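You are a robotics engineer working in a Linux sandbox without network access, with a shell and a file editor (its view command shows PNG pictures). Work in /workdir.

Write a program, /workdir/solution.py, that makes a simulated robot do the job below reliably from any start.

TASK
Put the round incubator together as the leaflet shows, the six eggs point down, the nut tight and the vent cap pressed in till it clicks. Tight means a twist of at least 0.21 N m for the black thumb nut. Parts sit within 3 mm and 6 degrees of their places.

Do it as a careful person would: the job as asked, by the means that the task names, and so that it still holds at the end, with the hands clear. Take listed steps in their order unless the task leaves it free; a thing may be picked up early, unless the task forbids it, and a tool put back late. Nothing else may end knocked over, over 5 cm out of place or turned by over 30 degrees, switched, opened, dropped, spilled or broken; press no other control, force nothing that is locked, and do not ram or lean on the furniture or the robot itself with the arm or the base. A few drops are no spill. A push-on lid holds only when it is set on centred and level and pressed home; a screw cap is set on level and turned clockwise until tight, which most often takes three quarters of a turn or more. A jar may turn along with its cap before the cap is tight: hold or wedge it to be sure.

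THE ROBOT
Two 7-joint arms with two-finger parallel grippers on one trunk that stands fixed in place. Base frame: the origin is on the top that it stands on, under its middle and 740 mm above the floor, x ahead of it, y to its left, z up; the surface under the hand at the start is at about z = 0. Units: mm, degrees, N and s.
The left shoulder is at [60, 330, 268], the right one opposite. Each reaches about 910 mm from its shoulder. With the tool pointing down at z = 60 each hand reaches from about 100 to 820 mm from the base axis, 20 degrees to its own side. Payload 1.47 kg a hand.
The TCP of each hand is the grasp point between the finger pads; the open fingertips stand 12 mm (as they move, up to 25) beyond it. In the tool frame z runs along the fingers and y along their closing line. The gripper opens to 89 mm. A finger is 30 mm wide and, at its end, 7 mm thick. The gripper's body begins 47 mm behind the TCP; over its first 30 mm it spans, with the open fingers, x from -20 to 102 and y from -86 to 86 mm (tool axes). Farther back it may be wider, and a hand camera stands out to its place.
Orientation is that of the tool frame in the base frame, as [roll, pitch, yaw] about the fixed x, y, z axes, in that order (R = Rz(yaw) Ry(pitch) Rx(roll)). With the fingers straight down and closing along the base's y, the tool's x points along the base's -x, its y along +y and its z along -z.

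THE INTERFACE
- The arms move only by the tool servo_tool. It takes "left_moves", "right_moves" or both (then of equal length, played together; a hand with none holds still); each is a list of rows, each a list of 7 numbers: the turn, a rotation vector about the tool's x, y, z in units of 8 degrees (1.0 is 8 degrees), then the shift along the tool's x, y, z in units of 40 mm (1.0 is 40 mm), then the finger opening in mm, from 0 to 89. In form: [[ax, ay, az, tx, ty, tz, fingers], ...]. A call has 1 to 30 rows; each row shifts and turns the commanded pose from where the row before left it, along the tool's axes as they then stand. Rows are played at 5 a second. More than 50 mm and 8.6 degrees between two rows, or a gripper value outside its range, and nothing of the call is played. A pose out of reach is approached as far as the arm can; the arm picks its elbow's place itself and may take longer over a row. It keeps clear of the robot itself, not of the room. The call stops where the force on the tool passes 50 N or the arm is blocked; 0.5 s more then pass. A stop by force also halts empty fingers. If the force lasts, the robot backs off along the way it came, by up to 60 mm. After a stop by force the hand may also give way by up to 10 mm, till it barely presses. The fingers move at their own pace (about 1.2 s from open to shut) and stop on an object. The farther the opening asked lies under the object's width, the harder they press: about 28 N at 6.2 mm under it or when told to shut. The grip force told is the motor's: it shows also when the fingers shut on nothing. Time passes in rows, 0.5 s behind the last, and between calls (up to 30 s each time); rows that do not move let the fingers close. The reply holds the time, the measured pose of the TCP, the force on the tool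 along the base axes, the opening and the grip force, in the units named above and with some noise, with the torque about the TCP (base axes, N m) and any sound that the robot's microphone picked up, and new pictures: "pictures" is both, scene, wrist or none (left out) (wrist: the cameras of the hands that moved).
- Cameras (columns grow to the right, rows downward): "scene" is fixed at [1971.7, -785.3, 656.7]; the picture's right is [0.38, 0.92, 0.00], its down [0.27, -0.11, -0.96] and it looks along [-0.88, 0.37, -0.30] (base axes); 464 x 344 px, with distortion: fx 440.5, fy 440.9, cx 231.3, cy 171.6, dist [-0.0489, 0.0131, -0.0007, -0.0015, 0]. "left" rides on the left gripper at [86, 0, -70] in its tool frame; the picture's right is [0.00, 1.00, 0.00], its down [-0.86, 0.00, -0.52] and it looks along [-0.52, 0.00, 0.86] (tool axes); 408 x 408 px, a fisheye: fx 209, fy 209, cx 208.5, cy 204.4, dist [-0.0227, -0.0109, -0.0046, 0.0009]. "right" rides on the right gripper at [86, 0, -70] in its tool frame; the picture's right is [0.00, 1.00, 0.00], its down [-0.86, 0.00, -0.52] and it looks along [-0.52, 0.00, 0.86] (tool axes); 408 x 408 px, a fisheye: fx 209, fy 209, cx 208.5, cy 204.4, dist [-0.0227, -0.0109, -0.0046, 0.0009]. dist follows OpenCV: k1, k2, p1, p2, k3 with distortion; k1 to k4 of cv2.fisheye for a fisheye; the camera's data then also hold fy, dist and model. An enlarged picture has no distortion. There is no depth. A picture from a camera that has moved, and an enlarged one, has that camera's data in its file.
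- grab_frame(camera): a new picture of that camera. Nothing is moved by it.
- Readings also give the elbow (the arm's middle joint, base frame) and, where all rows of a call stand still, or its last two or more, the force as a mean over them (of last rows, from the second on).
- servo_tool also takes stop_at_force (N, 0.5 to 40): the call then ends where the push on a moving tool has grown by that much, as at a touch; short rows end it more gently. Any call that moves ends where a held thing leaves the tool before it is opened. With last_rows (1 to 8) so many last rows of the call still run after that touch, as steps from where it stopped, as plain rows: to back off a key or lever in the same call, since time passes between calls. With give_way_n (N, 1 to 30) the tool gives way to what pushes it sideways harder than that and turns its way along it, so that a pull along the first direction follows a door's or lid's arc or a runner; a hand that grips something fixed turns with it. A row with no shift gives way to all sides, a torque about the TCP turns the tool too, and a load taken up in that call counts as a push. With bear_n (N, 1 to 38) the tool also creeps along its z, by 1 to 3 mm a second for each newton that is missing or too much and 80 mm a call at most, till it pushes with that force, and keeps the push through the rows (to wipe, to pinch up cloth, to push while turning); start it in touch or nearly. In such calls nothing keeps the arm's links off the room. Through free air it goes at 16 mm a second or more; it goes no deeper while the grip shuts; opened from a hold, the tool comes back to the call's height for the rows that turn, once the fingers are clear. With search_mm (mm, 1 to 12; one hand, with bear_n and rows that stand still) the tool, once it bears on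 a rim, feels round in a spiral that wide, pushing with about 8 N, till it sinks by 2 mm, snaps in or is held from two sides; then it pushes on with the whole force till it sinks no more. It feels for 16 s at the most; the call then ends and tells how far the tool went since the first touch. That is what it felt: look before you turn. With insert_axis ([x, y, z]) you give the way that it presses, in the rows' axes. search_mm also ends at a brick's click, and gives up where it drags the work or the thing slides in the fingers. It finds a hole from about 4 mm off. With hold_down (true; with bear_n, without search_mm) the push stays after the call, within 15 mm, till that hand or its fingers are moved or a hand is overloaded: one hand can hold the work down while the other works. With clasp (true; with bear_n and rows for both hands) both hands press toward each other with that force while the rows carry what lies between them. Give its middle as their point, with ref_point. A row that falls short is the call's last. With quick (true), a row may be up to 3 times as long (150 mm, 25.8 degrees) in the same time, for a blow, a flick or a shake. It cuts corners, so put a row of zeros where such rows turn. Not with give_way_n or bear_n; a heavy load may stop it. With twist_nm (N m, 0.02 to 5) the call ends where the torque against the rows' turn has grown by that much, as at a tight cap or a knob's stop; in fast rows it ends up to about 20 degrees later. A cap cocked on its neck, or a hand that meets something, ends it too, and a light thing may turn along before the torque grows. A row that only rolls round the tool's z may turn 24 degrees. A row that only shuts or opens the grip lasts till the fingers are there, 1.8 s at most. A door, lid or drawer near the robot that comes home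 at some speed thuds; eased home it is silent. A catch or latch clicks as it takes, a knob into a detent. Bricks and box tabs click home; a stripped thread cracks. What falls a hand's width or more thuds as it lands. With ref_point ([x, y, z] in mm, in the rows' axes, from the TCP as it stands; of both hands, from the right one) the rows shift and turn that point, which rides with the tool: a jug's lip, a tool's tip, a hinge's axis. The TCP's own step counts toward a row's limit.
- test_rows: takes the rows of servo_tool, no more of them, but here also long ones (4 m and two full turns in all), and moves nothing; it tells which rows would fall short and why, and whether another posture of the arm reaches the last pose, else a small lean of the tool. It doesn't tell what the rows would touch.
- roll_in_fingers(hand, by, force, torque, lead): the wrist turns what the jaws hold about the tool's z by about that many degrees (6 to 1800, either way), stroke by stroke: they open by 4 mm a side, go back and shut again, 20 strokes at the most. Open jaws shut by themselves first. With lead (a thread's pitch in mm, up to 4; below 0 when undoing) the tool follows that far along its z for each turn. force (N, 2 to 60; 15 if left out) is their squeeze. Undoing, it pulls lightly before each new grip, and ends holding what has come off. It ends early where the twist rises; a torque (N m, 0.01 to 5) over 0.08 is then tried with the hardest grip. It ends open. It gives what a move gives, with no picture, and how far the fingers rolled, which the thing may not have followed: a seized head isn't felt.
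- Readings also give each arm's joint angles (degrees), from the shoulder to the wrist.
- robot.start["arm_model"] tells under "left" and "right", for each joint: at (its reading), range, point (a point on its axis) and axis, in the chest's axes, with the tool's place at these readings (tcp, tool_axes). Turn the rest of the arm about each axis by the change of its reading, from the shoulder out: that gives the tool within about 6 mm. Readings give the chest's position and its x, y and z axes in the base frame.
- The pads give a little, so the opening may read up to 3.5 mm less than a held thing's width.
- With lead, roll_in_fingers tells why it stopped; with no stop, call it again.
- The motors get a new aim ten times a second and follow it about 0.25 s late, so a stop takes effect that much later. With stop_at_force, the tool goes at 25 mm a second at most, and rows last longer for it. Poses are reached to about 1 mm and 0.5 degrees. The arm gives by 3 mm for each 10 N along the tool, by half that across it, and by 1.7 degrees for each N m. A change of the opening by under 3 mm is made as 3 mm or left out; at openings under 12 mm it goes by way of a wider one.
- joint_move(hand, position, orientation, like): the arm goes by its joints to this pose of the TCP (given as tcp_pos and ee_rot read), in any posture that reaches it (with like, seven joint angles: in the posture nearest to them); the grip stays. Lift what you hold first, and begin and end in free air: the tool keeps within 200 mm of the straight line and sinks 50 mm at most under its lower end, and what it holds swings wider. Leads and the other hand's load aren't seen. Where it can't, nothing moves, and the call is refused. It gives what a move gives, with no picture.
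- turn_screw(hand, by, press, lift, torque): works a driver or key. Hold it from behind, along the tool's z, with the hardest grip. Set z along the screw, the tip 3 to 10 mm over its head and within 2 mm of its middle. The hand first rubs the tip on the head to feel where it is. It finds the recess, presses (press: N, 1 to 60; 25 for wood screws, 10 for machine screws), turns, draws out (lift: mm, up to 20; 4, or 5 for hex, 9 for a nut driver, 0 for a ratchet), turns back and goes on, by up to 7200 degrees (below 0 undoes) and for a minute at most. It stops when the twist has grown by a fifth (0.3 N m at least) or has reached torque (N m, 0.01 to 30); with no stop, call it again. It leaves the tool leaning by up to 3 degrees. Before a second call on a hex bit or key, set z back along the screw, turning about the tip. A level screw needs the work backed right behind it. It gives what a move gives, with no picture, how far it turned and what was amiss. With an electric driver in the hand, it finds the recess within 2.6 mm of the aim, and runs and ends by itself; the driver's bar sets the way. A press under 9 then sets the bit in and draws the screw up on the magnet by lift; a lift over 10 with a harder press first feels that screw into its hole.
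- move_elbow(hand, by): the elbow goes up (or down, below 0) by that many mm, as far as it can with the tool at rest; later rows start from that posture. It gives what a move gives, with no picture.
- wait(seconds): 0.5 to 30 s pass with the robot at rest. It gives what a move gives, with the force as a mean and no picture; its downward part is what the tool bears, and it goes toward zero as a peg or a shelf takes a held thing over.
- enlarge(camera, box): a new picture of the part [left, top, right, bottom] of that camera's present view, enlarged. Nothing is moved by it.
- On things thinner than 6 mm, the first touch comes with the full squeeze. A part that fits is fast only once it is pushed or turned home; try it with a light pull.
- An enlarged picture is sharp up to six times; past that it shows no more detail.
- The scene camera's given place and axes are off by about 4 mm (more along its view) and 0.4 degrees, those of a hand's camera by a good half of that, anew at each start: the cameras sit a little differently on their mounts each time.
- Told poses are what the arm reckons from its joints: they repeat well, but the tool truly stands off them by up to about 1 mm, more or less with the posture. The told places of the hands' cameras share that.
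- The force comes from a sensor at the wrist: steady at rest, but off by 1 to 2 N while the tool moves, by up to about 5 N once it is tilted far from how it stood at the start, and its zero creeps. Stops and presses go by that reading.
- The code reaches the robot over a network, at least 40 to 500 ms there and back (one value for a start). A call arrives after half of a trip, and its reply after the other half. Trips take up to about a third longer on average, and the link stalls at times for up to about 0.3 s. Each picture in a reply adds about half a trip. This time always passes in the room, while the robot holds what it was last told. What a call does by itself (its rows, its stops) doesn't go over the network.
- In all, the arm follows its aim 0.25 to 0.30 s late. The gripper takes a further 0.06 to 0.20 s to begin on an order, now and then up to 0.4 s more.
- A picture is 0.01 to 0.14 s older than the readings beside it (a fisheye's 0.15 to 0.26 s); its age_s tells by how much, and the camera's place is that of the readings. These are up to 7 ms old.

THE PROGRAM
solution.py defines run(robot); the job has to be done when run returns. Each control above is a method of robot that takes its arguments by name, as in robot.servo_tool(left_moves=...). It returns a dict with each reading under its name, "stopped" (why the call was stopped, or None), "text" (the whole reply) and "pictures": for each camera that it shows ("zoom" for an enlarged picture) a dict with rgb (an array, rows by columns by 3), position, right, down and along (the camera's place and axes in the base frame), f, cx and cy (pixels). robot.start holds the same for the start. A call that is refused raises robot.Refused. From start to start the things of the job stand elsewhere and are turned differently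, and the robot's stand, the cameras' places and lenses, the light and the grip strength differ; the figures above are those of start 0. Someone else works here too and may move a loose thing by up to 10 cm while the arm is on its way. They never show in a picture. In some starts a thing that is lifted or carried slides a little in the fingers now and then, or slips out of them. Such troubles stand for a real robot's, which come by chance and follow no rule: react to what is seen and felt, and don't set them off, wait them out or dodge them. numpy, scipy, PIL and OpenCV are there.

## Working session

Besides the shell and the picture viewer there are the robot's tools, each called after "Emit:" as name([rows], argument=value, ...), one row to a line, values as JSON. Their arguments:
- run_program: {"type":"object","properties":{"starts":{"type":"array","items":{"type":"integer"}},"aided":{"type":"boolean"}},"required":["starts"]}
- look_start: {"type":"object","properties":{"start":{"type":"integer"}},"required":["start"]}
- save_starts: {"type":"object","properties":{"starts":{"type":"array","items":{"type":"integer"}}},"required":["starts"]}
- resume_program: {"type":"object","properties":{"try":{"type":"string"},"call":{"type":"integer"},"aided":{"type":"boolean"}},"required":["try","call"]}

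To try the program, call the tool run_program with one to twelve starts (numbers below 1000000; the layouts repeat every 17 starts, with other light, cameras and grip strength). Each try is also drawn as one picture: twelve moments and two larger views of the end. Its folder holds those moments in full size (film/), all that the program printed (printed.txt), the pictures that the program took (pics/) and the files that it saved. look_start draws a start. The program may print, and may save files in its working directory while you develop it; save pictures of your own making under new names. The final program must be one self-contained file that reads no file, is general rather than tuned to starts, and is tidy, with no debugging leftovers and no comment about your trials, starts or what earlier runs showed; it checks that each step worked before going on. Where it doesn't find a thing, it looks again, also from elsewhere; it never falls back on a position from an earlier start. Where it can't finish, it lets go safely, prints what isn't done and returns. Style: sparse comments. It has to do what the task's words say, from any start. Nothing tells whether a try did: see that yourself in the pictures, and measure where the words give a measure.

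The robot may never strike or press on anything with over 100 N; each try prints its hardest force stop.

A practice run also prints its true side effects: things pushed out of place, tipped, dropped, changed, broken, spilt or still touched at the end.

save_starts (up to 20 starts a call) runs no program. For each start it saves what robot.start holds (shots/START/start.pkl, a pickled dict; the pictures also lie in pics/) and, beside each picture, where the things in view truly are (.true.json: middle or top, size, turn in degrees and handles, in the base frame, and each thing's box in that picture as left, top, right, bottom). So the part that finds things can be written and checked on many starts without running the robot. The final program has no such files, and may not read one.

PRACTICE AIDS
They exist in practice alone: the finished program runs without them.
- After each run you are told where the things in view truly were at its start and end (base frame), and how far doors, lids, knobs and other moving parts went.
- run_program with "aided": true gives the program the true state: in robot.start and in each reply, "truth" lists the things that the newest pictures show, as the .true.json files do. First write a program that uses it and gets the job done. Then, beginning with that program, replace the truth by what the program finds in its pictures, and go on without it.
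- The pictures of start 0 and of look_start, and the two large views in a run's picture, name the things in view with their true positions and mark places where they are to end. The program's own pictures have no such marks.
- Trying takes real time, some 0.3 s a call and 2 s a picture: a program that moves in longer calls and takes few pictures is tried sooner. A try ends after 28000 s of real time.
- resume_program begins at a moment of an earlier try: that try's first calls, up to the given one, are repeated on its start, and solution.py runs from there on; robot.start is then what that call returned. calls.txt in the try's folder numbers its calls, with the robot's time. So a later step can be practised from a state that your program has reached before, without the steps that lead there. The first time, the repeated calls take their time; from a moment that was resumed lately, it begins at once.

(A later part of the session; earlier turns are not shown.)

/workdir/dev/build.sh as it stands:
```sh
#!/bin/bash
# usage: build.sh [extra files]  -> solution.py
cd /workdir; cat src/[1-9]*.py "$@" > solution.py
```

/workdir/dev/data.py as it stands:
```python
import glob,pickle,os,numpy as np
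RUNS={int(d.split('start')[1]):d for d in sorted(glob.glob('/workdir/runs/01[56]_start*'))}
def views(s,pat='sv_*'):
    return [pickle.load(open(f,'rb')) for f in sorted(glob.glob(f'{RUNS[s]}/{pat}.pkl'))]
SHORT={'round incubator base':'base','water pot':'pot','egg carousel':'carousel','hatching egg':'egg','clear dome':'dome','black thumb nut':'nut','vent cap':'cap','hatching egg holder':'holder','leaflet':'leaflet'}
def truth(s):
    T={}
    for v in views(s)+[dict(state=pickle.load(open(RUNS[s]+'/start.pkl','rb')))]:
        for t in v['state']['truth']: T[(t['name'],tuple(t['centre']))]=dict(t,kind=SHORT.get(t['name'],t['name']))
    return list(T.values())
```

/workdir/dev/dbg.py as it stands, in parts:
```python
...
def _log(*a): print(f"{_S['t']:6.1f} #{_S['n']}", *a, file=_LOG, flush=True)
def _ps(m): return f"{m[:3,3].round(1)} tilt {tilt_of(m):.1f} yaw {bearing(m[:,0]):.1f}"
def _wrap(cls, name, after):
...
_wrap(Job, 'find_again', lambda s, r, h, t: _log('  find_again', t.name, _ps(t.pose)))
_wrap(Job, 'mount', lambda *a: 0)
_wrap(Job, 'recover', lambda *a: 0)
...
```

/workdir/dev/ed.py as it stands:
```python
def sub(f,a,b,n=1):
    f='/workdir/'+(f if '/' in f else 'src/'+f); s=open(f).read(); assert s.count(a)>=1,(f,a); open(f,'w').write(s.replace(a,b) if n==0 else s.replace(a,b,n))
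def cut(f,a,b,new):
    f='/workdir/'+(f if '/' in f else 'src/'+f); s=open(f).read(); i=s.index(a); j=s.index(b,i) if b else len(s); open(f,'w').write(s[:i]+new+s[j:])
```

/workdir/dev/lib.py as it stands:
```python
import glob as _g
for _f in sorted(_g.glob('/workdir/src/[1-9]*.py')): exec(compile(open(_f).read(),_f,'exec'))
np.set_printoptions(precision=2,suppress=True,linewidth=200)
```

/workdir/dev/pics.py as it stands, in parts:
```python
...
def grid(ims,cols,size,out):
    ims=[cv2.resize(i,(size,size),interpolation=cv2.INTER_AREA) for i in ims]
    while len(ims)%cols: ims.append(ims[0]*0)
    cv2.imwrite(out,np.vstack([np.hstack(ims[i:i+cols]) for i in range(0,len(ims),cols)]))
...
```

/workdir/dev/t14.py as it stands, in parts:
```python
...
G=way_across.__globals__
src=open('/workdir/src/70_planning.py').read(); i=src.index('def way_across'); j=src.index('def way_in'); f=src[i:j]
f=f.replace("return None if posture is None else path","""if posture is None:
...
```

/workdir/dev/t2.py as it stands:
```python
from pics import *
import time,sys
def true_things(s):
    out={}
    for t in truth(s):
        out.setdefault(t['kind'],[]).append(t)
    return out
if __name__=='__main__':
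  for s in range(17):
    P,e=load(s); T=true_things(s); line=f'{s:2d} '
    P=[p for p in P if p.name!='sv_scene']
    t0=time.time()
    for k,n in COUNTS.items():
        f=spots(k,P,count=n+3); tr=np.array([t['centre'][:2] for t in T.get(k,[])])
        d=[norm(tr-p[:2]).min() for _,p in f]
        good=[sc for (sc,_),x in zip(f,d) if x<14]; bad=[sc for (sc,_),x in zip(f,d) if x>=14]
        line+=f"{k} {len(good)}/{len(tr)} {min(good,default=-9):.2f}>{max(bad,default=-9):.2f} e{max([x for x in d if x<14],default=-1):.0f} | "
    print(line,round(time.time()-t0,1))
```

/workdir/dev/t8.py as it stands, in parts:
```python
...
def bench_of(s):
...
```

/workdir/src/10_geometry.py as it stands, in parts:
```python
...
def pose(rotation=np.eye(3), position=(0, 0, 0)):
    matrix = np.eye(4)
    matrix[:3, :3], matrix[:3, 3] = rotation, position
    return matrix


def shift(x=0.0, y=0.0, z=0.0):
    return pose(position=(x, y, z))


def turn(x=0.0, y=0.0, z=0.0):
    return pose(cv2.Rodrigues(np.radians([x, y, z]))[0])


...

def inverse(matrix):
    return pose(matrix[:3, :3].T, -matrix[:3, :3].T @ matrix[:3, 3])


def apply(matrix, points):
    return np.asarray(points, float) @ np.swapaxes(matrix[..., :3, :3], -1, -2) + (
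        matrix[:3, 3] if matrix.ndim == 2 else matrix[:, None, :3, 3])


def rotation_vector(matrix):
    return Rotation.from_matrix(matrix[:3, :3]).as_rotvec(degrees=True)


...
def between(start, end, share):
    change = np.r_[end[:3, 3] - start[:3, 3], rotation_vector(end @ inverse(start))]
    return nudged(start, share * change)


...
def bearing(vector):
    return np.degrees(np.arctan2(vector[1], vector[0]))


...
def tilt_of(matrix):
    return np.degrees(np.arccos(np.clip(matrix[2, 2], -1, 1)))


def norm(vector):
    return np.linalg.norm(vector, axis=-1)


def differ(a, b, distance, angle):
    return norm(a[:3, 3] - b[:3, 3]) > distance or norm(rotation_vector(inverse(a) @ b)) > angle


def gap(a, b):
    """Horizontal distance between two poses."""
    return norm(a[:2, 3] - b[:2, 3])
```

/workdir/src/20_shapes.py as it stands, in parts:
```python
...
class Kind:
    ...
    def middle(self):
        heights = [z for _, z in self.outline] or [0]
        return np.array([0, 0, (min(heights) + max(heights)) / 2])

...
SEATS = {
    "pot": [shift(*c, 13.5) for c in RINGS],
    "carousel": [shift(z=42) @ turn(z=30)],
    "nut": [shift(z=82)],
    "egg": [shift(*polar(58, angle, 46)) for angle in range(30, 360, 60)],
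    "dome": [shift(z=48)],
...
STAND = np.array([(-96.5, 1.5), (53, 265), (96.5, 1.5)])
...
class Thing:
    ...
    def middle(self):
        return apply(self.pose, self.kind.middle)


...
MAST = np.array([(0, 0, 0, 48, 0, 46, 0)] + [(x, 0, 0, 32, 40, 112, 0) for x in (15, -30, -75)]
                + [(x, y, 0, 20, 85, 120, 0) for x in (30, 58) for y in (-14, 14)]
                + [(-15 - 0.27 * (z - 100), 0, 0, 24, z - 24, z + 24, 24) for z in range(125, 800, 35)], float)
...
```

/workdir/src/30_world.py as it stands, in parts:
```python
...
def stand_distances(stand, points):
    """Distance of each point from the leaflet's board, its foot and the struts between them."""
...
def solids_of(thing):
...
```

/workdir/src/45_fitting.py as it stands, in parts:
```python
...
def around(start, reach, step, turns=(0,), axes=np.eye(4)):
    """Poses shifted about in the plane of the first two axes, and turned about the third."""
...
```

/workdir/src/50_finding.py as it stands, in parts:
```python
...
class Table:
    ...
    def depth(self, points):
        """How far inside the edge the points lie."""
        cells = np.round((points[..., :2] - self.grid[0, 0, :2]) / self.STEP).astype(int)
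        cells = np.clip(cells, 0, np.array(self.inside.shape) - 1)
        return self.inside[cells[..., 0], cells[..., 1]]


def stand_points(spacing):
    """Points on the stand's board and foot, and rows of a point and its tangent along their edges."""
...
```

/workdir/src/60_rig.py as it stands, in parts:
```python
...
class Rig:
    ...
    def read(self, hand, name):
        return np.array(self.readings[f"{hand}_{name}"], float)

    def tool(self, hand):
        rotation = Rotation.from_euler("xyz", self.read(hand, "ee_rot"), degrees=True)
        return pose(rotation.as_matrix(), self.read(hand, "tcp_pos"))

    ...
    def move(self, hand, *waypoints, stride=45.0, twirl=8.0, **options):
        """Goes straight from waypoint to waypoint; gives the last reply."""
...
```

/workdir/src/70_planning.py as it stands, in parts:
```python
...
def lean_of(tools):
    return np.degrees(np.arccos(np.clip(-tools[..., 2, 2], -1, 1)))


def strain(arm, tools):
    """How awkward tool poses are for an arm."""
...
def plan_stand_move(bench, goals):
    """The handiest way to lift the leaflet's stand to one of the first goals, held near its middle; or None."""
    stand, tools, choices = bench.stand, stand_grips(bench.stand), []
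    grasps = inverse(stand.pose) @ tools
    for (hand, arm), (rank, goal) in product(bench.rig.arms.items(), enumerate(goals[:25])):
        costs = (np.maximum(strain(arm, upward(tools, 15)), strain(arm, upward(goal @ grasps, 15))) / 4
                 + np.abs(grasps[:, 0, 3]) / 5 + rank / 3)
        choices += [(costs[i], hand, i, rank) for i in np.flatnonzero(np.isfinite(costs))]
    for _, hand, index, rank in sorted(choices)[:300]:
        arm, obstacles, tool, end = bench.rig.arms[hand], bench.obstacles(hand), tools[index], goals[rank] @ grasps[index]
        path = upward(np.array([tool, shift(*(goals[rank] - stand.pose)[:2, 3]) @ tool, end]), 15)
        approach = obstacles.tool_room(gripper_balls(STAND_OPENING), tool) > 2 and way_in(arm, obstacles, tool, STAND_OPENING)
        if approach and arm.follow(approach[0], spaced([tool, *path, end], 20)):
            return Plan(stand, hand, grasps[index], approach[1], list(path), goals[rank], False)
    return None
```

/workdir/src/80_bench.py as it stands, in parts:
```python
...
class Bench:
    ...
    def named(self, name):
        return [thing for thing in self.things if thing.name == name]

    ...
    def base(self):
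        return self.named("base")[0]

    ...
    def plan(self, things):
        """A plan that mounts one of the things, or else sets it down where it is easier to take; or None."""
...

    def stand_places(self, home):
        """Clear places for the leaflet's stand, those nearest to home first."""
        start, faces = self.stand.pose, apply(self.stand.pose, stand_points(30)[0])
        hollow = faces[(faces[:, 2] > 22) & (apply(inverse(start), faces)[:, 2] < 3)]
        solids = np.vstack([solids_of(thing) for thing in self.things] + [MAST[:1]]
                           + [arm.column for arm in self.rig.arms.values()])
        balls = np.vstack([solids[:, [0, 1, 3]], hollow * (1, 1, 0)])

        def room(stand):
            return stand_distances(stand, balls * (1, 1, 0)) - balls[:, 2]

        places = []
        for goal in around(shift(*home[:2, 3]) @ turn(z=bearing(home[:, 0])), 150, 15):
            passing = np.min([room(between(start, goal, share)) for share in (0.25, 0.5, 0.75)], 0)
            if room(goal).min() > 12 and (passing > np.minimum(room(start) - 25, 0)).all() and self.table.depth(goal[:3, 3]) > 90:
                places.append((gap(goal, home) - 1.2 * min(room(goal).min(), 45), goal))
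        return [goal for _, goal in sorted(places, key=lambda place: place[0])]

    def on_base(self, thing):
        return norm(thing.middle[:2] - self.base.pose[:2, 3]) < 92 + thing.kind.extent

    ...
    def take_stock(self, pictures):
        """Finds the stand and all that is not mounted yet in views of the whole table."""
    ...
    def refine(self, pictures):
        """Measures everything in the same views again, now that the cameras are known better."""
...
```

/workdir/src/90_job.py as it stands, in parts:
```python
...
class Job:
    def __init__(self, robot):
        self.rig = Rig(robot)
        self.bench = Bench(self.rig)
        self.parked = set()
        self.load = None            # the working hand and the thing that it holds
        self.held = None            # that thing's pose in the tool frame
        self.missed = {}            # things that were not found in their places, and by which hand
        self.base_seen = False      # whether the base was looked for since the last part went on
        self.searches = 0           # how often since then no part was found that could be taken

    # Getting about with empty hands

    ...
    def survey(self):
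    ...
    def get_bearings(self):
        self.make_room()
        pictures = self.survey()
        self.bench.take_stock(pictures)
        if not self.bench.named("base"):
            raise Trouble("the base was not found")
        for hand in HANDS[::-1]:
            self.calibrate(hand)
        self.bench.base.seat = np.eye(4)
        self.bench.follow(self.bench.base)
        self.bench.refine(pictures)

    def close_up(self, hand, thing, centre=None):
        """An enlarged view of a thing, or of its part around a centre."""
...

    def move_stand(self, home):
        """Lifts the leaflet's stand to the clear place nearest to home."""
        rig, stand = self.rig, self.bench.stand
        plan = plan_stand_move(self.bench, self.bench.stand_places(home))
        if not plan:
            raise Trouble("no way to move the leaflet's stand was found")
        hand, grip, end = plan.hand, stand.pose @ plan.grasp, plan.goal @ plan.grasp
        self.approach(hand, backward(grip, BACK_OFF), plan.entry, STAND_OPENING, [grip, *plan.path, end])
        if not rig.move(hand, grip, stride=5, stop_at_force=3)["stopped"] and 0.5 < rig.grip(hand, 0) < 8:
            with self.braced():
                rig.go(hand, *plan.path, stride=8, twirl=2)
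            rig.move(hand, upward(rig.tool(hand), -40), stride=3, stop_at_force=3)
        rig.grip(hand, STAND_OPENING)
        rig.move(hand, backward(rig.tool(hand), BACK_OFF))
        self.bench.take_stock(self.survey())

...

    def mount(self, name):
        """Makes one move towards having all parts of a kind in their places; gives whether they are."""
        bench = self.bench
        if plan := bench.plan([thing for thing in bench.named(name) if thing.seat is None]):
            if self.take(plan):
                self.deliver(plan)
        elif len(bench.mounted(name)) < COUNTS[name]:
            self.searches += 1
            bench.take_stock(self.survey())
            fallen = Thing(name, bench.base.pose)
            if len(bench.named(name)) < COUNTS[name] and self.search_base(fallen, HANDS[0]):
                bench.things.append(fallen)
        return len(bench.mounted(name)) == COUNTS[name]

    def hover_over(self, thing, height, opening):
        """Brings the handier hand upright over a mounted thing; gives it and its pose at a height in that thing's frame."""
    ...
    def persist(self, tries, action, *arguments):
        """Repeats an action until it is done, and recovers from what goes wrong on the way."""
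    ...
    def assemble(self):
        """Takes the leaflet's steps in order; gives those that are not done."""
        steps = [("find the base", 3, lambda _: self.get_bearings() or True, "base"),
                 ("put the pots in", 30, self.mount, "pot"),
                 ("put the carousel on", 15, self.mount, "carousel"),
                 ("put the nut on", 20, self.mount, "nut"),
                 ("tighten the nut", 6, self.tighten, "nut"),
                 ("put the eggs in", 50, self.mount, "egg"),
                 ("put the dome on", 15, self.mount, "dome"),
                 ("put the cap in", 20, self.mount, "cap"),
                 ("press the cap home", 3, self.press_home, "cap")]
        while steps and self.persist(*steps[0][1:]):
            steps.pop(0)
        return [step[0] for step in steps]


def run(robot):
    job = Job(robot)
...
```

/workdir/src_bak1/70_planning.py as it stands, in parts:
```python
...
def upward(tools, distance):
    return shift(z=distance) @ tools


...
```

View /tmp/a.png

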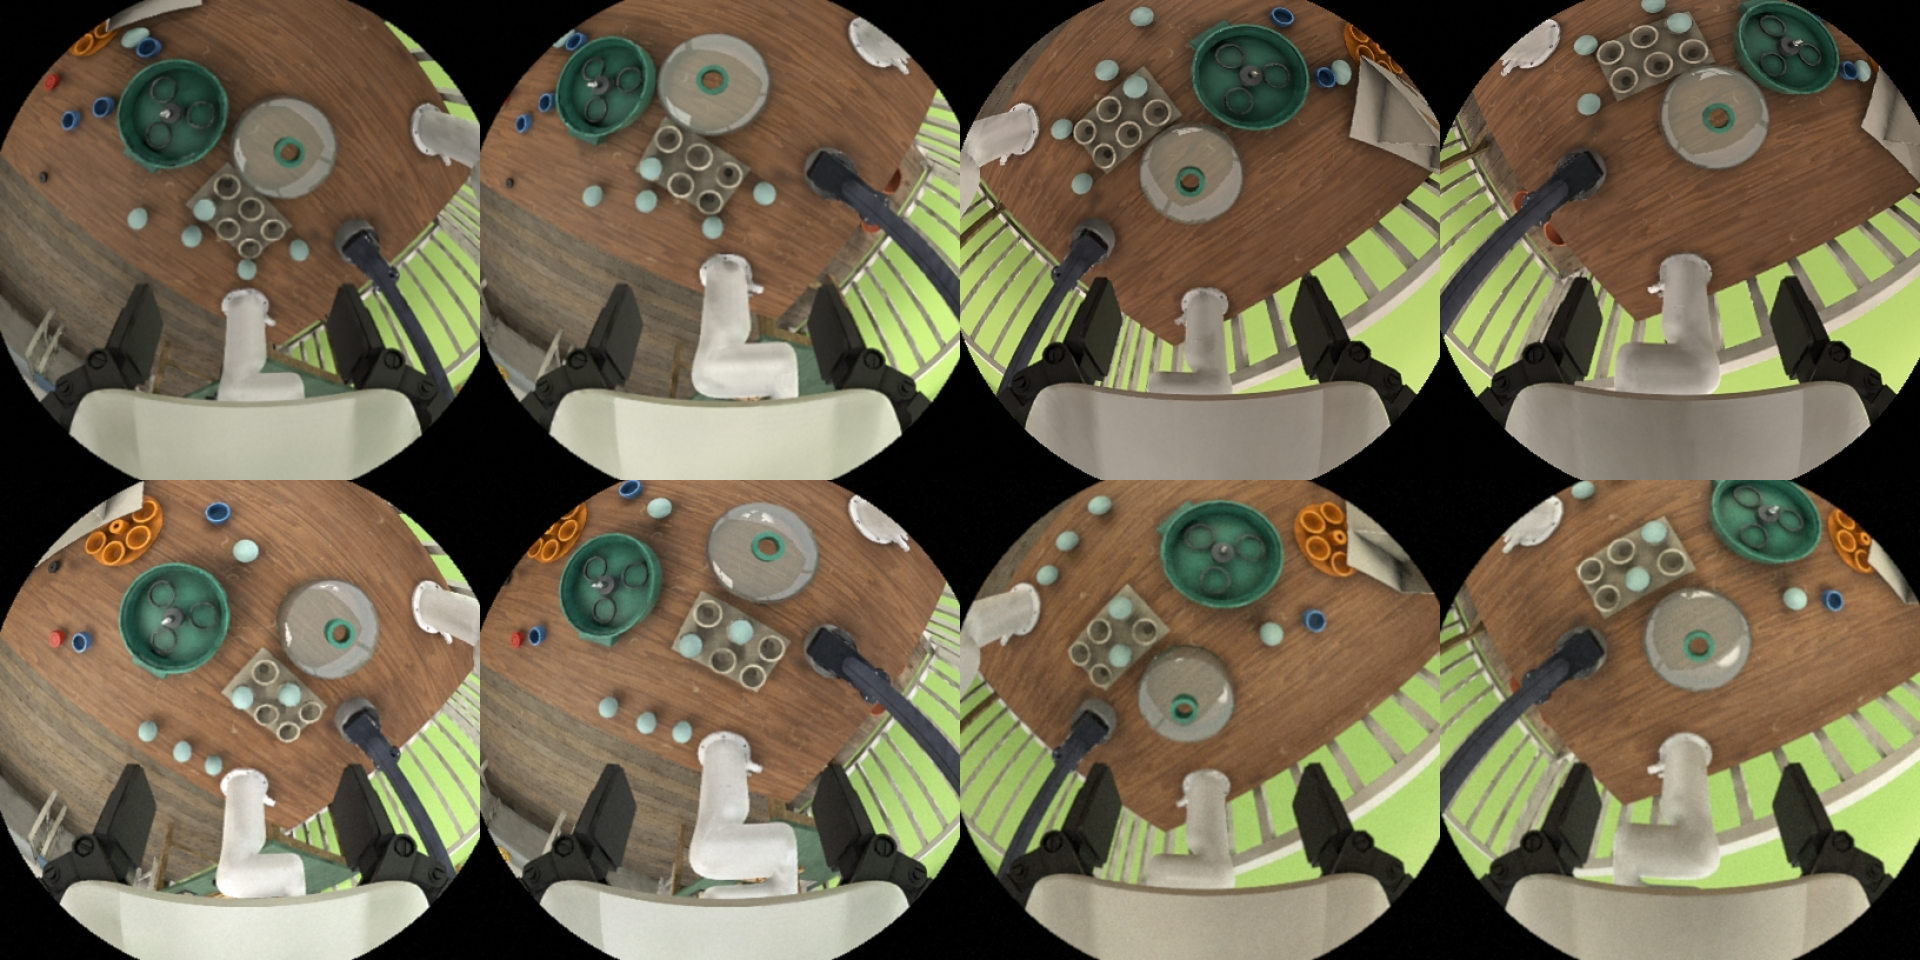

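```bash
cd /workdir/dev; python - <<'E'
from pics import *
ims=[]
for s in (1,6):
    V=views(s,'sv_*')
    ims+=[v['rgb'][:280,44:364,::-1] for v in V if v['name'] in ('sv_left6','sv_left7','sv_right6','sv_right7')]
grid(ims,4,480,'/tmp/a.png')
E
```

```text
(no output)
```

View /tmp/a.png

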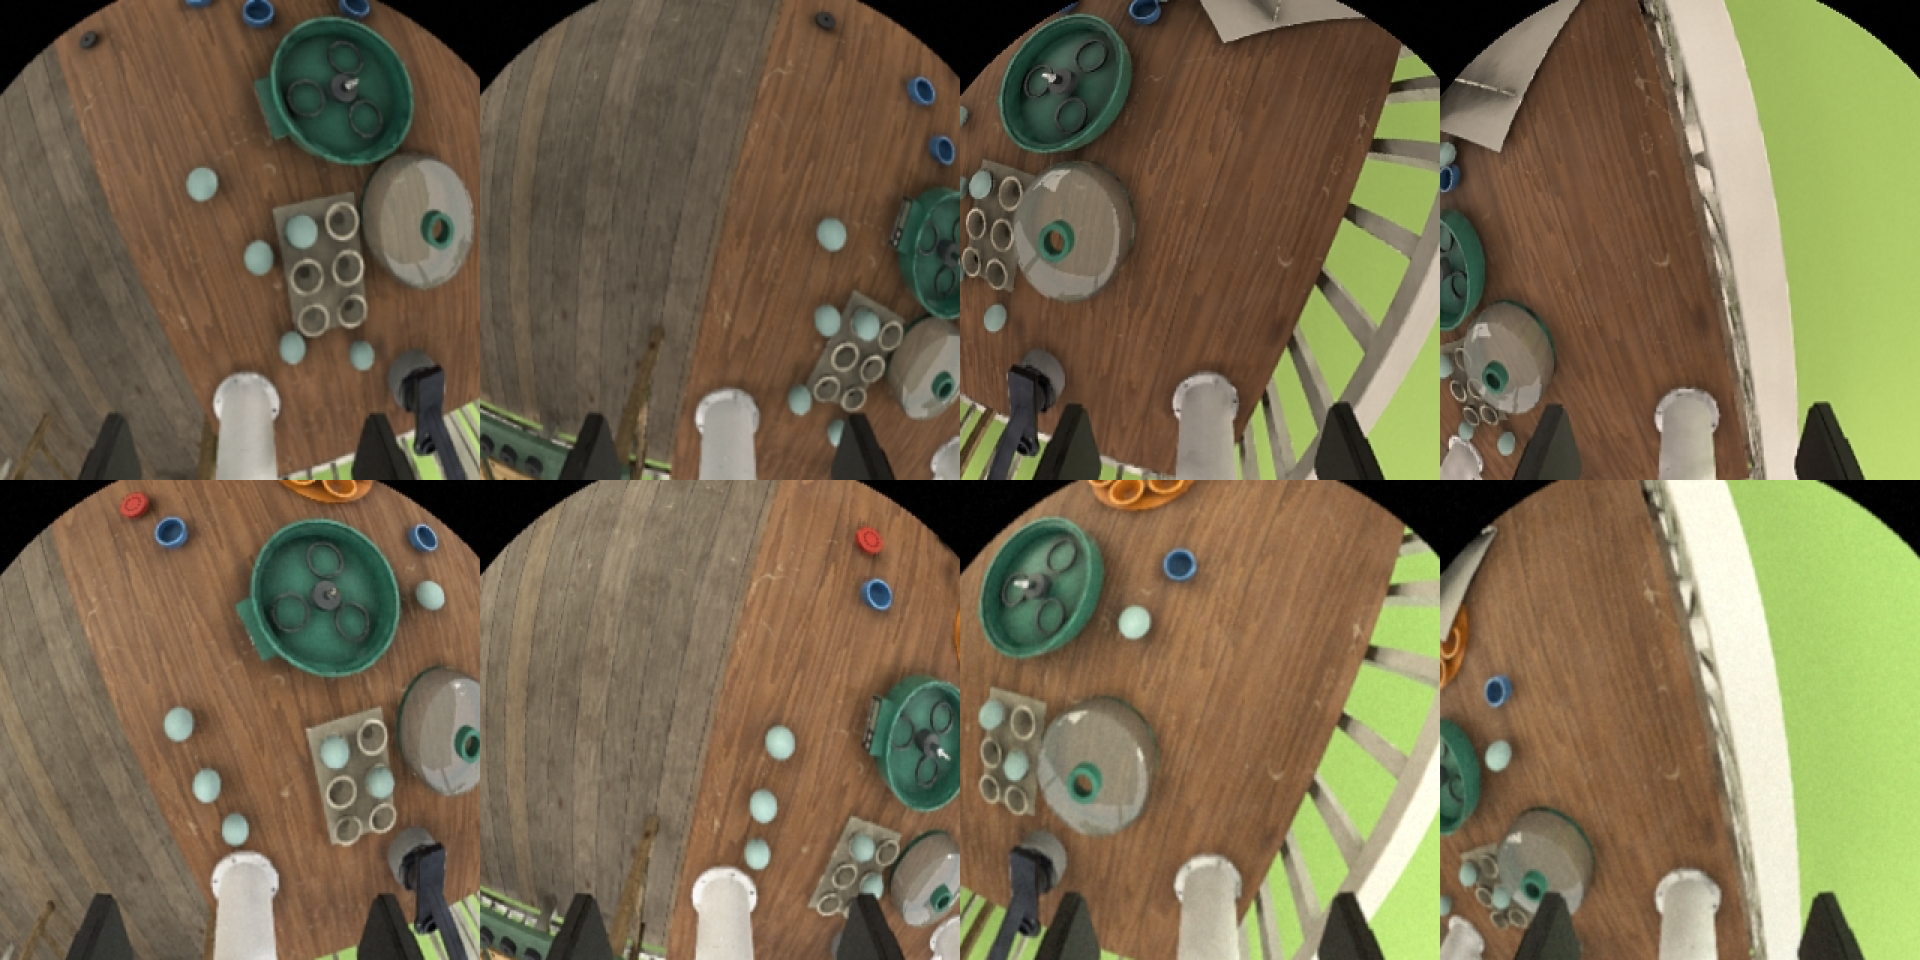

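```bash
cd /workdir/dev; python - <<'E'
from pics import *
ims=[]
for s in (1,6):
    V=views(s,'sv_*')
    ims+=[v['rgb'][:300,54:354,::-1] for v in V if v['name'] in ('sv_left2','sv_left3','sv_right2','sv_right3')]
grid(ims,4,450,'/tmp/a.png')
E
```

```text
(no output)
```

View /tmp/a.png

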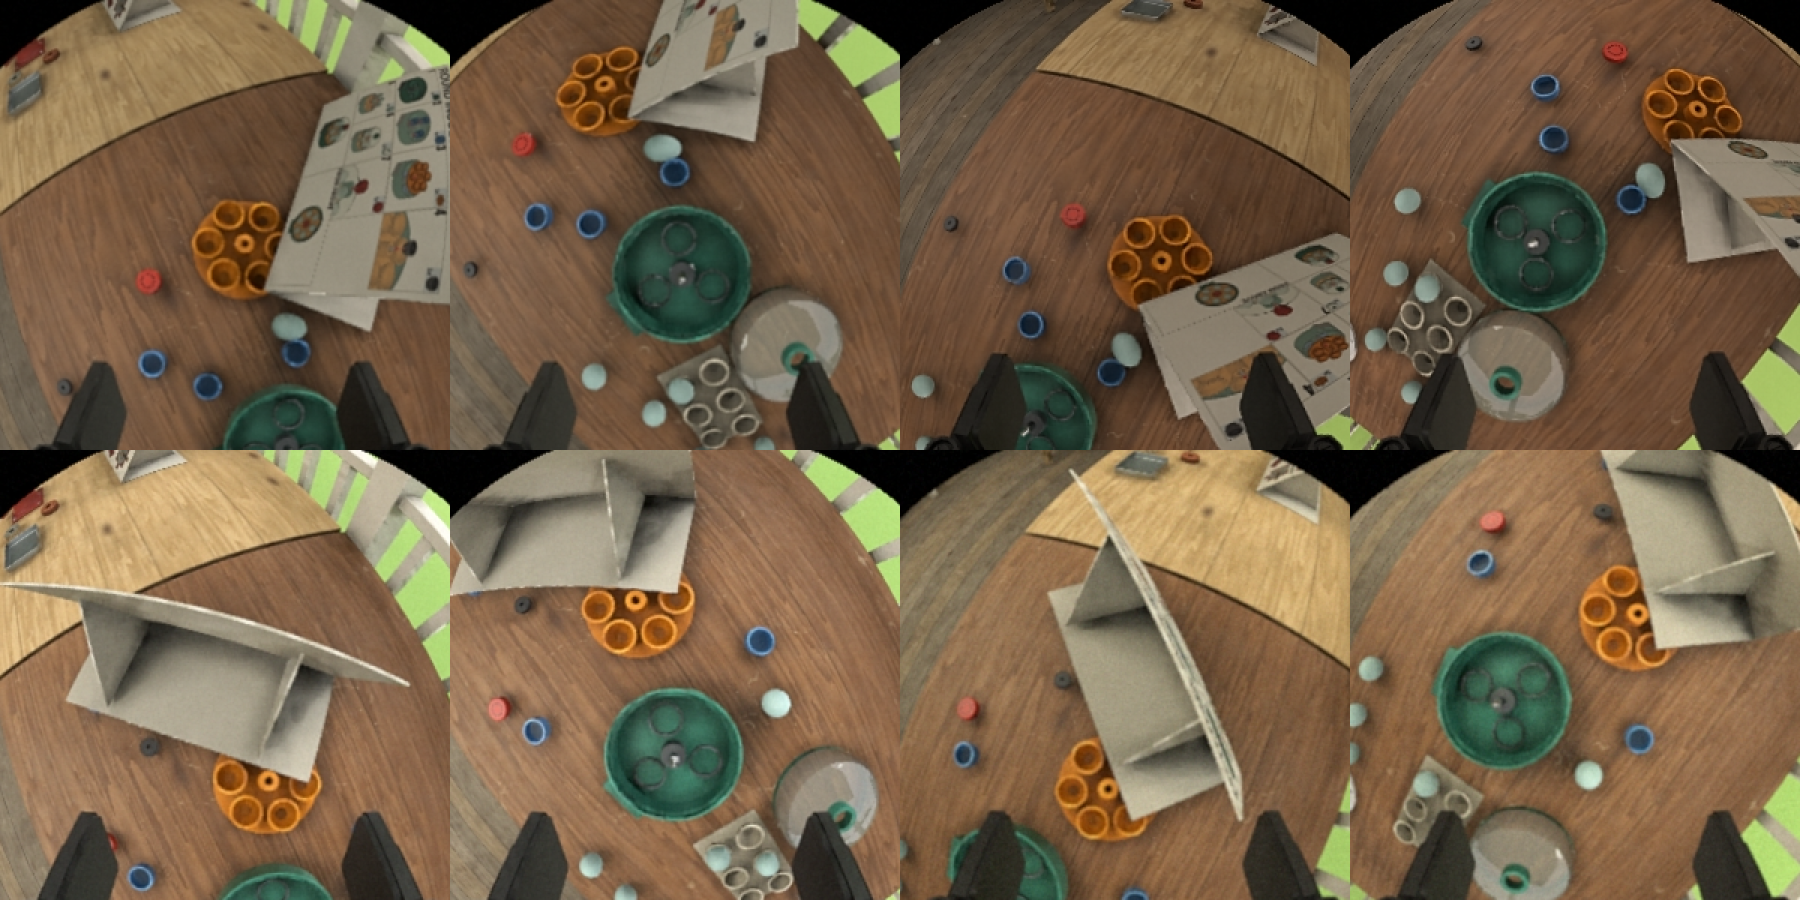

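```bash
cd /workdir/dev; cat lib.py; cat > t18.py <<'E'
from t8 import *
ims=[]
for s in map(int,sys.argv[1:]):
    b=bench_of(s)
    k=0.6; W=int(1400*k)
    def px(p): return (int((700-p[1])*k),int((1250-p[0])*k))
    im=np.full((W,W,3),60,np.uint8)
    for p,d in zip(b.table.grid.reshape(-1,3),b.table.inside.ravel()):
        if d>0: cv2.circle(im,px(p),2,(60,110,160) if d>90 else (40,80,120),-1)
    for t in b.things:
        for x,y,_,r,*_ in solids_of(t): cv2.circle(im,px((x,y)),int(r*k),(255,255,255),1)
    def stand(p,c):
        P=apply(p,[(x,*yz) for x,yz in ((-210,STAND[0]),(210,STAND[0]),(210,STAND[2]),(-210,STAND[2]))])
        cv2.polylines(im,[np.array([px(q) for q in P])],True,c,1)
        P=apply(p,[(x,*STAND[1]) for x in(-210,210)]); cv2.line(im,px(P[0]),px(P[1]),c,2)
    stand(b.stand.pose,(0,255,255))
    for a in b.rig.arms.values(): cv2.circle(im,px(a.shoulder),int(64*k),(255,0,0),2); cv2.circle(im,px(a.shoulder),int(800*k),(255,0,0),1)
    b.things=[t for t in b.things if t.middle[0]<890]
    G=b.stand_places(b.stand.pose)
    for g in G: cv2.circle(im,px(g[:3,3]),2,(0,255,0),-1)
    stand(G[0],(0,255,0))
    ims.append(im)
cv2.imwrite('/tmp/a.png',np.hstack(ims))
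E
cd ..; dev/build.sh; cd dev; python t18.py 1 6
```

```text
import glob as _g
for _f in sorted(_g.glob('/workdir/src/[1-9]*.py')): exec(compile(open(_f).read(),_f,'exec'))
np.set_printoptions(precision=2,suppress=True,linewidth=200)
```

View /tmp/a.png

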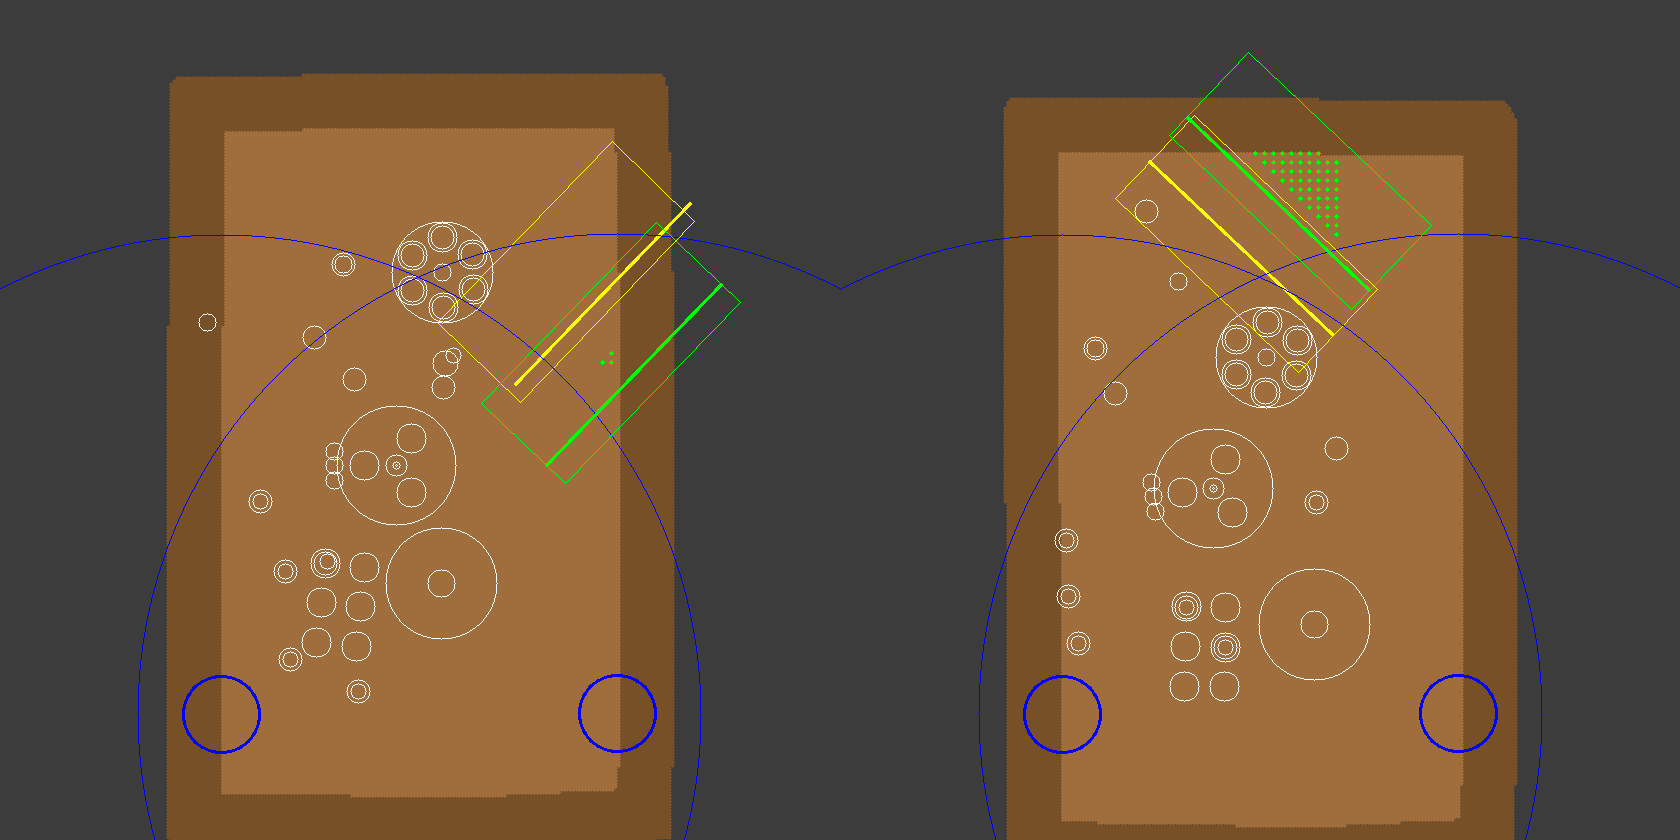

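```bash
cd /workdir; cat dev/ed.py; python - <<'E'
import sys; sys.path.insert(0,'dev')
from ed import *
s=open('src/80_bench.py').read()
a=s.index('    def stand_places'); b=s.index('    def on_base')
s=s[:a]+'''    def stand_places(self, home=None):
        """Clear places for the leaflet's stand, the best first: close to home, or else well aside."""
        start, faces = self.stand.pose, apply(self.stand.pose, stand_points(30)[0])
        hollow = faces[(faces[:, 2] > 22) & (apply(inverse(start), faces)[:, 2] < 3)]
        solids = np.vstack([solids_of(thing) for thing in self.things] + [MAST[:1]]
                           + [arm.column for arm in self.rig.arms.values()])
        balls = np.vstack([solids[:, [0, 1, 3]], hollow * (1, 1, 0)])

        def room(stand):
            return stand_distances(stand, balls * (1, 1, 0)) - balls[:, 2]

        aside, places = home is None, []
        home = levelled(start if aside else home)
        goals = around(home, 240, 20, range(-45, 46, 15)) if aside else around(home, 30, 10)
        for goal in goals[self.table.depth(apply(goals, list(product((-150, 150), (-60, 60), (0,))))).min(1) > 15]:
            free = room(goal).min()
            if free > 12 and all((room(between(start, goal, share)) > np.minimum(room(start) - 25, 0)).all()
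                                 for share in (0.25, 0.5, 0.75)):
                places.append((gap(goal, home) + norm(rotation_vector(inverse(home) @ goal)) - 3 * aside * min(free, 90), goal))
        return [goal for _, goal in sorted(places, key=lambda place: place[0])]

'''+s[b:]
open('src/80_bench.py','w').write(s)
s=open('src/10_geometry.py').read()
s=s.replace('''def inverse(matrix):''','''def levelled(matrix):
    return shift(*matrix[:2, 3]) @ turn(z=bearing(matrix[:, 0]))


def inverse(matrix):''')
open('src/10_geometry.py','w').write(s)
E
cd dev; sed -i 's/G=b.stand_places(b.stand.pose)/G=b.stand_places()/' t17.py t18.py
cat > t17.py <<'E'
from t8 import *
import t8
for s in map(int,sys.argv[1:]):
    b=bench_of(s); allt=b.things; b.things=[t for t in b.things if t.middle[0]<890]; t0=time.time()
    G=b.stand_places(); print(s,len(G),[((g-b.stand.pose)[:2,3].round().tolist(),round(bearing(g[:,0]))) for g in G[:25]],time.time()-t0)
    p=plan_stand_move(b,G); print(p and (p.hand,p.grasp.round(2),(p.goal-b.stand.pose)[:2,3],bearing(p.goal[:,0]),strain(b.rig.arms[p.hand],np.array(p.path))),time.time()-t0)
    home=b.stand.pose; b.stand.pose=p.goal; b.things=allt
    line=''
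    for k in SEATS:
        n=0
        while (loose:=[t for t in b.named(k) if t.seat is None]) and n<12:
            n+=1; t1=time.time()
            p=b.plan(loose)
            if not p:
                line+=f'[FAIL {k} {[t.pose[:2,3].round() for t in loose]} {time.time()-t1:.0f}s] '
                for t in loose: b.things.remove(t)
                break
            t=p.thing; tool=t.pose@p.grasp
            line+=f"{k[:3]}{p.hand[0].upper()}{np.sign(tool[2,0])*lean_of(tool):.0f}{'' if p.final else '>'+str(p.goal[:2,3].round())}{'(%ds)'%(time.time()-t1) if time.time()-t1>2 else ''} "
            t.pose=p.goal
            if p.final: t.seat=inverse(b.base.pose)@p.goal
    print(line)
    G=b.stand_places(home); p=plan_stand_move(b,G); print(p and (p.hand,p.grasp[:3,3].round(2),(p.goal-home)[:2,3]))
E
python t17.py 1 6; python t18.py 1 6
```

```text
def sub(f,a,b,n=1):
    f='/workdir/'+(f if '/' in f else 'src/'+f); s=open(f).read(); assert s.count(a)>=1,(f,a); open(f,'w').write(s.replace(a,b) if n==0 else s.replace(a,b,n))
def cut(f,a,b,new):
    f='/workdir/'+(f if '/' in f else 'src/'+f); s=open(f).read(); i=s.index(a); j=s.index(b,i) if b else len(s); open(f,'w').write(s[:i]+new+s[j:])
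1 175 [([0.0, -80.0], -179), ([-20.0, -80.0], -179), ([20.0, -80.0], -179), ([0.0, -60.0], -179), ([20.0, -60.0], -179), ([-20.0, -60.0], -179), ([-40.0, -80.0], -179), ([40.0, -80.0], -179), ([40.0, -60.0], -179), ([-40.0, -60.0], -179), ([0.0, -100.0], -179), ([-60.0, -80.0], -179), ([60.0, -80.0], -179), ([-20.0, -100.0], -179), ([20.0, -100.0], -179), ([60.0, -60.0], -179), ([-40.0, -100.0], -179), ([40.0, -100.0], -179), ([-60.0, -60.0], -179), ([-80.0, -80.0], -179), ([80.0, -80.0], -179), ([-60.0, -100.0], -179), ([80.0, -60.0], -179), ([0.0, -40.0], -179), ([-80.0, -100.0], -179)] 0.37313318252563477
('right', array([[ -0.71,   0.  ,  -0.71,  -0.  ],
       [  0.35,   0.87,  -0.35,  53.  ],
       [  0.62,  -0.49,  -0.62, 265.  ],
       [  0.  ,   0.  ,   0.  ,   1.  ]]), array([  0., -80.]), np.float64(-179.02950164582026), array([6.83, 6.56, 6.39])) 0.40387511253356934
potR0 potL0 potL0 carR24(5s) nutL0 eggL4 eggL0 eggL0 eggL-24 eggL-12 eggR6>[666. -53.] eggR42>[640. -60.] eggR0 domR0(2s) capL24 
('right', array([  0.,  53., 265.]), array([0., 0.]))
6 109 [([80.0, -180.0], 46), ([60.0, -220.0], 46), ([60.0, -200.0], 46), ([80.0, -160.0], 46), ([40.0, -240.0], 46), ([60.0, -240.0], 46), ([40.0, -220.0], 46), ([60.0, -180.0], 46), ([80.0, -140.0], 46), ([20.0, -240.0], 46), ([40.0, -200.0], 46), ([60.0, -160.0], 46), ([60.0, -240.0], 31), ([80.0, -120.0], 46), ([20.0, -220.0], 46), ([40.0, -180.0], 46), ([60.0, -140.0], 46), ([100.0, -220.0], 61), ([0.0, -240.0], 46), ([20.0, -200.0], 46), ([40.0, -240.0], 31), ([40.0, -160.0], 46), ([80.0, -100.0], 46), ([60.0, -220.0], 31), ([80.0, -240.0], 61)] 0.39688849449157715
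('right', array([[  0.71,   0.  ,   0.71,   0.  ],
       [  0.35,  -0.87,  -0.35,  53.  ],
       [  0.62,   0.49,  -0.62, 265.  ],
       [  0.  ,   0.  ,   0.  ,   1.  ]]), array([  60., -220.]), np.float64(46.40699570907474), array([28.74, 30.01, 11.31])) 0.4379251003265381
potR0 potL0 potL60>[660. 160.] potL0 carL12(5s) nutL24 eggR0 eggL0 eggL0 eggL0 eggL-12 eggR-24 domR0(3s) capL0 
('right', array([ -0.,  53., 265.]), array([-10.,   0.]))
```

View /tmp/a.png

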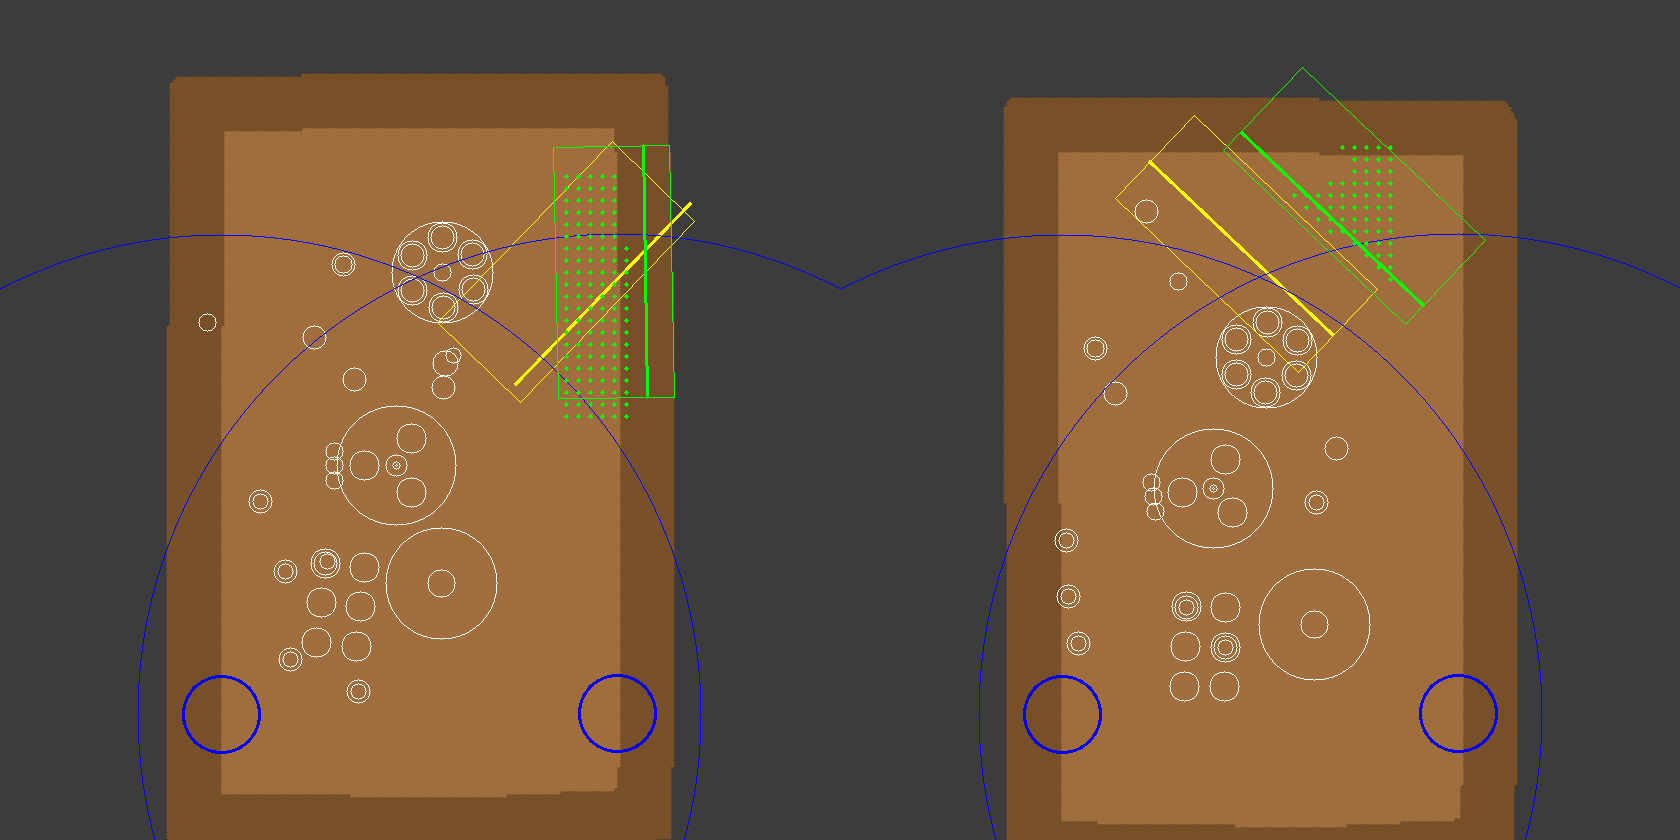

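```bash
cd /workdir; python - <<'E'
import sys; sys.path.insert(0,'dev')
from ed import *
sub('70_planning.py','''        path = upward(np.array([tool, shift(*(goals[rank] - stand.pose)[:2, 3]) @ tool, end]), 15)
''','''        path = upward(np.array([tool, goals[rank] @ inverse(levelled(stand.pose)) @ tool, end]), 18)
''')
sub('80_bench.py','''        for goal in goals[self.table.depth(apply(goals, list(product((-150, 150), (-60, 60), (0,))))).min(1) > 15]:
            free = room(goal).min()
''','''        depths = self.table.depth(apply(goals, list(product((-150, 150), (-60, 60), (0,))))).min(1)
        for goal, depth in zip(goals[depths > 15], depths[depths > 15]):
            free = room(goal).min()
''')
sub('80_bench.py','''                places.append((gap(goal, home) + norm(rotation_vector(inverse(home) @ goal)) - 3 * aside * min(free, 90), goal))
''','''                comfort = 3 * min(free, 90) + 2 * min(depth, 45)
                places.append((gap(goal, home) + norm(rotation_vector(inverse(home) @ goal)) - aside * comfort, goal))
''')
sub('90_job.py','''        self.searches = 0           # how often since then no part was found that could be taken
''','''        self.searches = 0           # how often since then no part was found that could be taken
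        self.stand_home = None      # where the leaflet's stand belongs, once it has been lifted aside
''')
cut('90_job.py','    def move_stand','        if not plan:','''    def move_stand(self, home=None):
        """Lifts the leaflet's stand home, or else aside."""
        rig, stand = self.rig, self.bench.stand
        plan = plan_stand_move(self.bench, self.bench.stand_places(home))
''')
sub('90_job.py','''        if not rig.move(hand, grip, stride=5, stop_at_force=3)["stopped"] and''','''        if self.stand_home is None:
            self.stand_home = levelled(stand.pose)
        if not rig.move(hand, grip, stride=5, stop_at_force=3)["stopped"] and''')
sub('90_job.py','''    def mount(self, name):
''','''    def free_parts(self):
        """Lifts the leaflet's stand aside if it rests on something; gives whether that is not needed."""
        if not self.bench.stand or not 2.5 < tilt_of(self.bench.stand.pose) < 20:
            return True
        self.move_stand()
        return False

    def restore_stand(self):
        if not self.bench.stand:
            self.bench.take_stock(self.survey())
        elif differ(self.bench.stand.pose, self.stand_home, 35, 15):
            self.move_stand(self.stand_home)
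        else:
            return True
        return False

    def mount(self, name):
''')
sub('90_job.py','''                bench.things.append(fallen)
''','''                bench.things.append(fallen)
            elif self.searches == 2 and bench.stand and tilt_of(bench.stand.pose) < 20:
                self.move_stand()
''')
sub('90_job.py','''        steps = [("find the base", 3, lambda _: self.get_bearings() or True, "base"),
''','''        steps = [("find the base", 3, self.get_bearings),
                 ("free the parts under the leaflet's stand", 4, self.free_parts),
''')
sub('90_job.py','''        self.bench.refine(pictures)
''','''        self.bench.refine(pictures)
        return True
''')
sub('90_job.py','''            steps.pop(0)
        return''','''            steps.pop(0)
        self.searches = 0
        if self.stand_home is not None and not self.persist(4, self.restore_stand):
            steps.append(("put the leaflet's stand back",))
        return''')
sub('dev/dbg.py','''_wrap(Job, 'mount',''','''_psm = plan_stand_move
def plan_stand_move(b, g):
    p = _psm(b, g); _log('STAND', len(g), _ps(b.stand.pose), p and (p.hand, p.grasp[:3, 3], round(float(lean_of(b.stand.pose @ p.grasp))), _ps(p.goal))); return p
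_wrap(Job, 'move_stand', lambda *a: 0)
_wrap(Job, 'mount',''')
E
dev/build.sh dev/dbg.py; cd dev; python t17.py 1 6 | cut -c1-300
```

```text
1 175 [([0.0, -60.0], -179), ([20.0, -60.0], -179), ([-20.0, -60.0], -179), ([0.0, -80.0], -179), ([-20.0, -80.0], -179), ([20.0, -80.0], -179), ([40.0, -60.0], -179), ([-40.0, -60.0], -179), ([-40.0, -80.0], -179), ([40.0, -80.0], -179), ([60.0, -60.0], -179), ([-60.0, -80.0], -179), ([-60.0, -60.0
('right', array([[ -0.71,   0.  ,  -0.71,  -0.  ],
       [  0.35,   0.87,  -0.35,  53.  ],
       [  0.62,  -0.49,  -0.62, 265.  ],
       [  0.  ,   0.  ,   0.  ,   1.  ]]), array([  0., -60.]), np.float64(-179.02950164582026), array([6.83, 6.63, 6.31])) 0.39043474197387695
potR0 potL0 potL0 carR24(5s) nutL0 eggL4 eggL0 eggL0 eggL-24 eggL-12 eggR6>[666. -53.] eggR42>[640. -60.] eggR0 domR0(2s) capL24 
('right', array([  0.,  53., 265.]), array([0., 0.]))
6 109 [([40.0, -240.0], 46), ([40.0, -220.0], 46), ([60.0, -220.0], 46), ([60.0, -200.0], 46), ([20.0, -240.0], 46), ([60.0, -240.0], 46), ([60.0, -180.0], 46), ([40.0, -200.0], 46), ([80.0, -180.0], 46), ([60.0, -160.0], 46), ([20.0, -220.0], 46), ([80.0, -160.0], 46), ([40.0, -180.0], 46), ([60.0,
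('right', array([[  0.71,   0.  ,   0.71,   0.  ],
       [  0.35,  -0.87,  -0.35,  53.  ],
       [  0.62,   0.49,  -0.62, 265.  ],
       [  0.  ,   0.  ,   0.  ,   1.  ]]), array([  40., -240.]), np.float64(46.40699570907474), array([29.05, 23.34,  7.27])) 0.4059906005859375
potR0 potL0 potL60>[660. 160.] potL0 carL12(5s) nutL24 eggR0 eggL0 eggL0 eggL0 eggL-12 eggR-24 domR0(3s) capL0 
('right', array([ -0.,  53., 265.]), array([-10.,   0.]))
```

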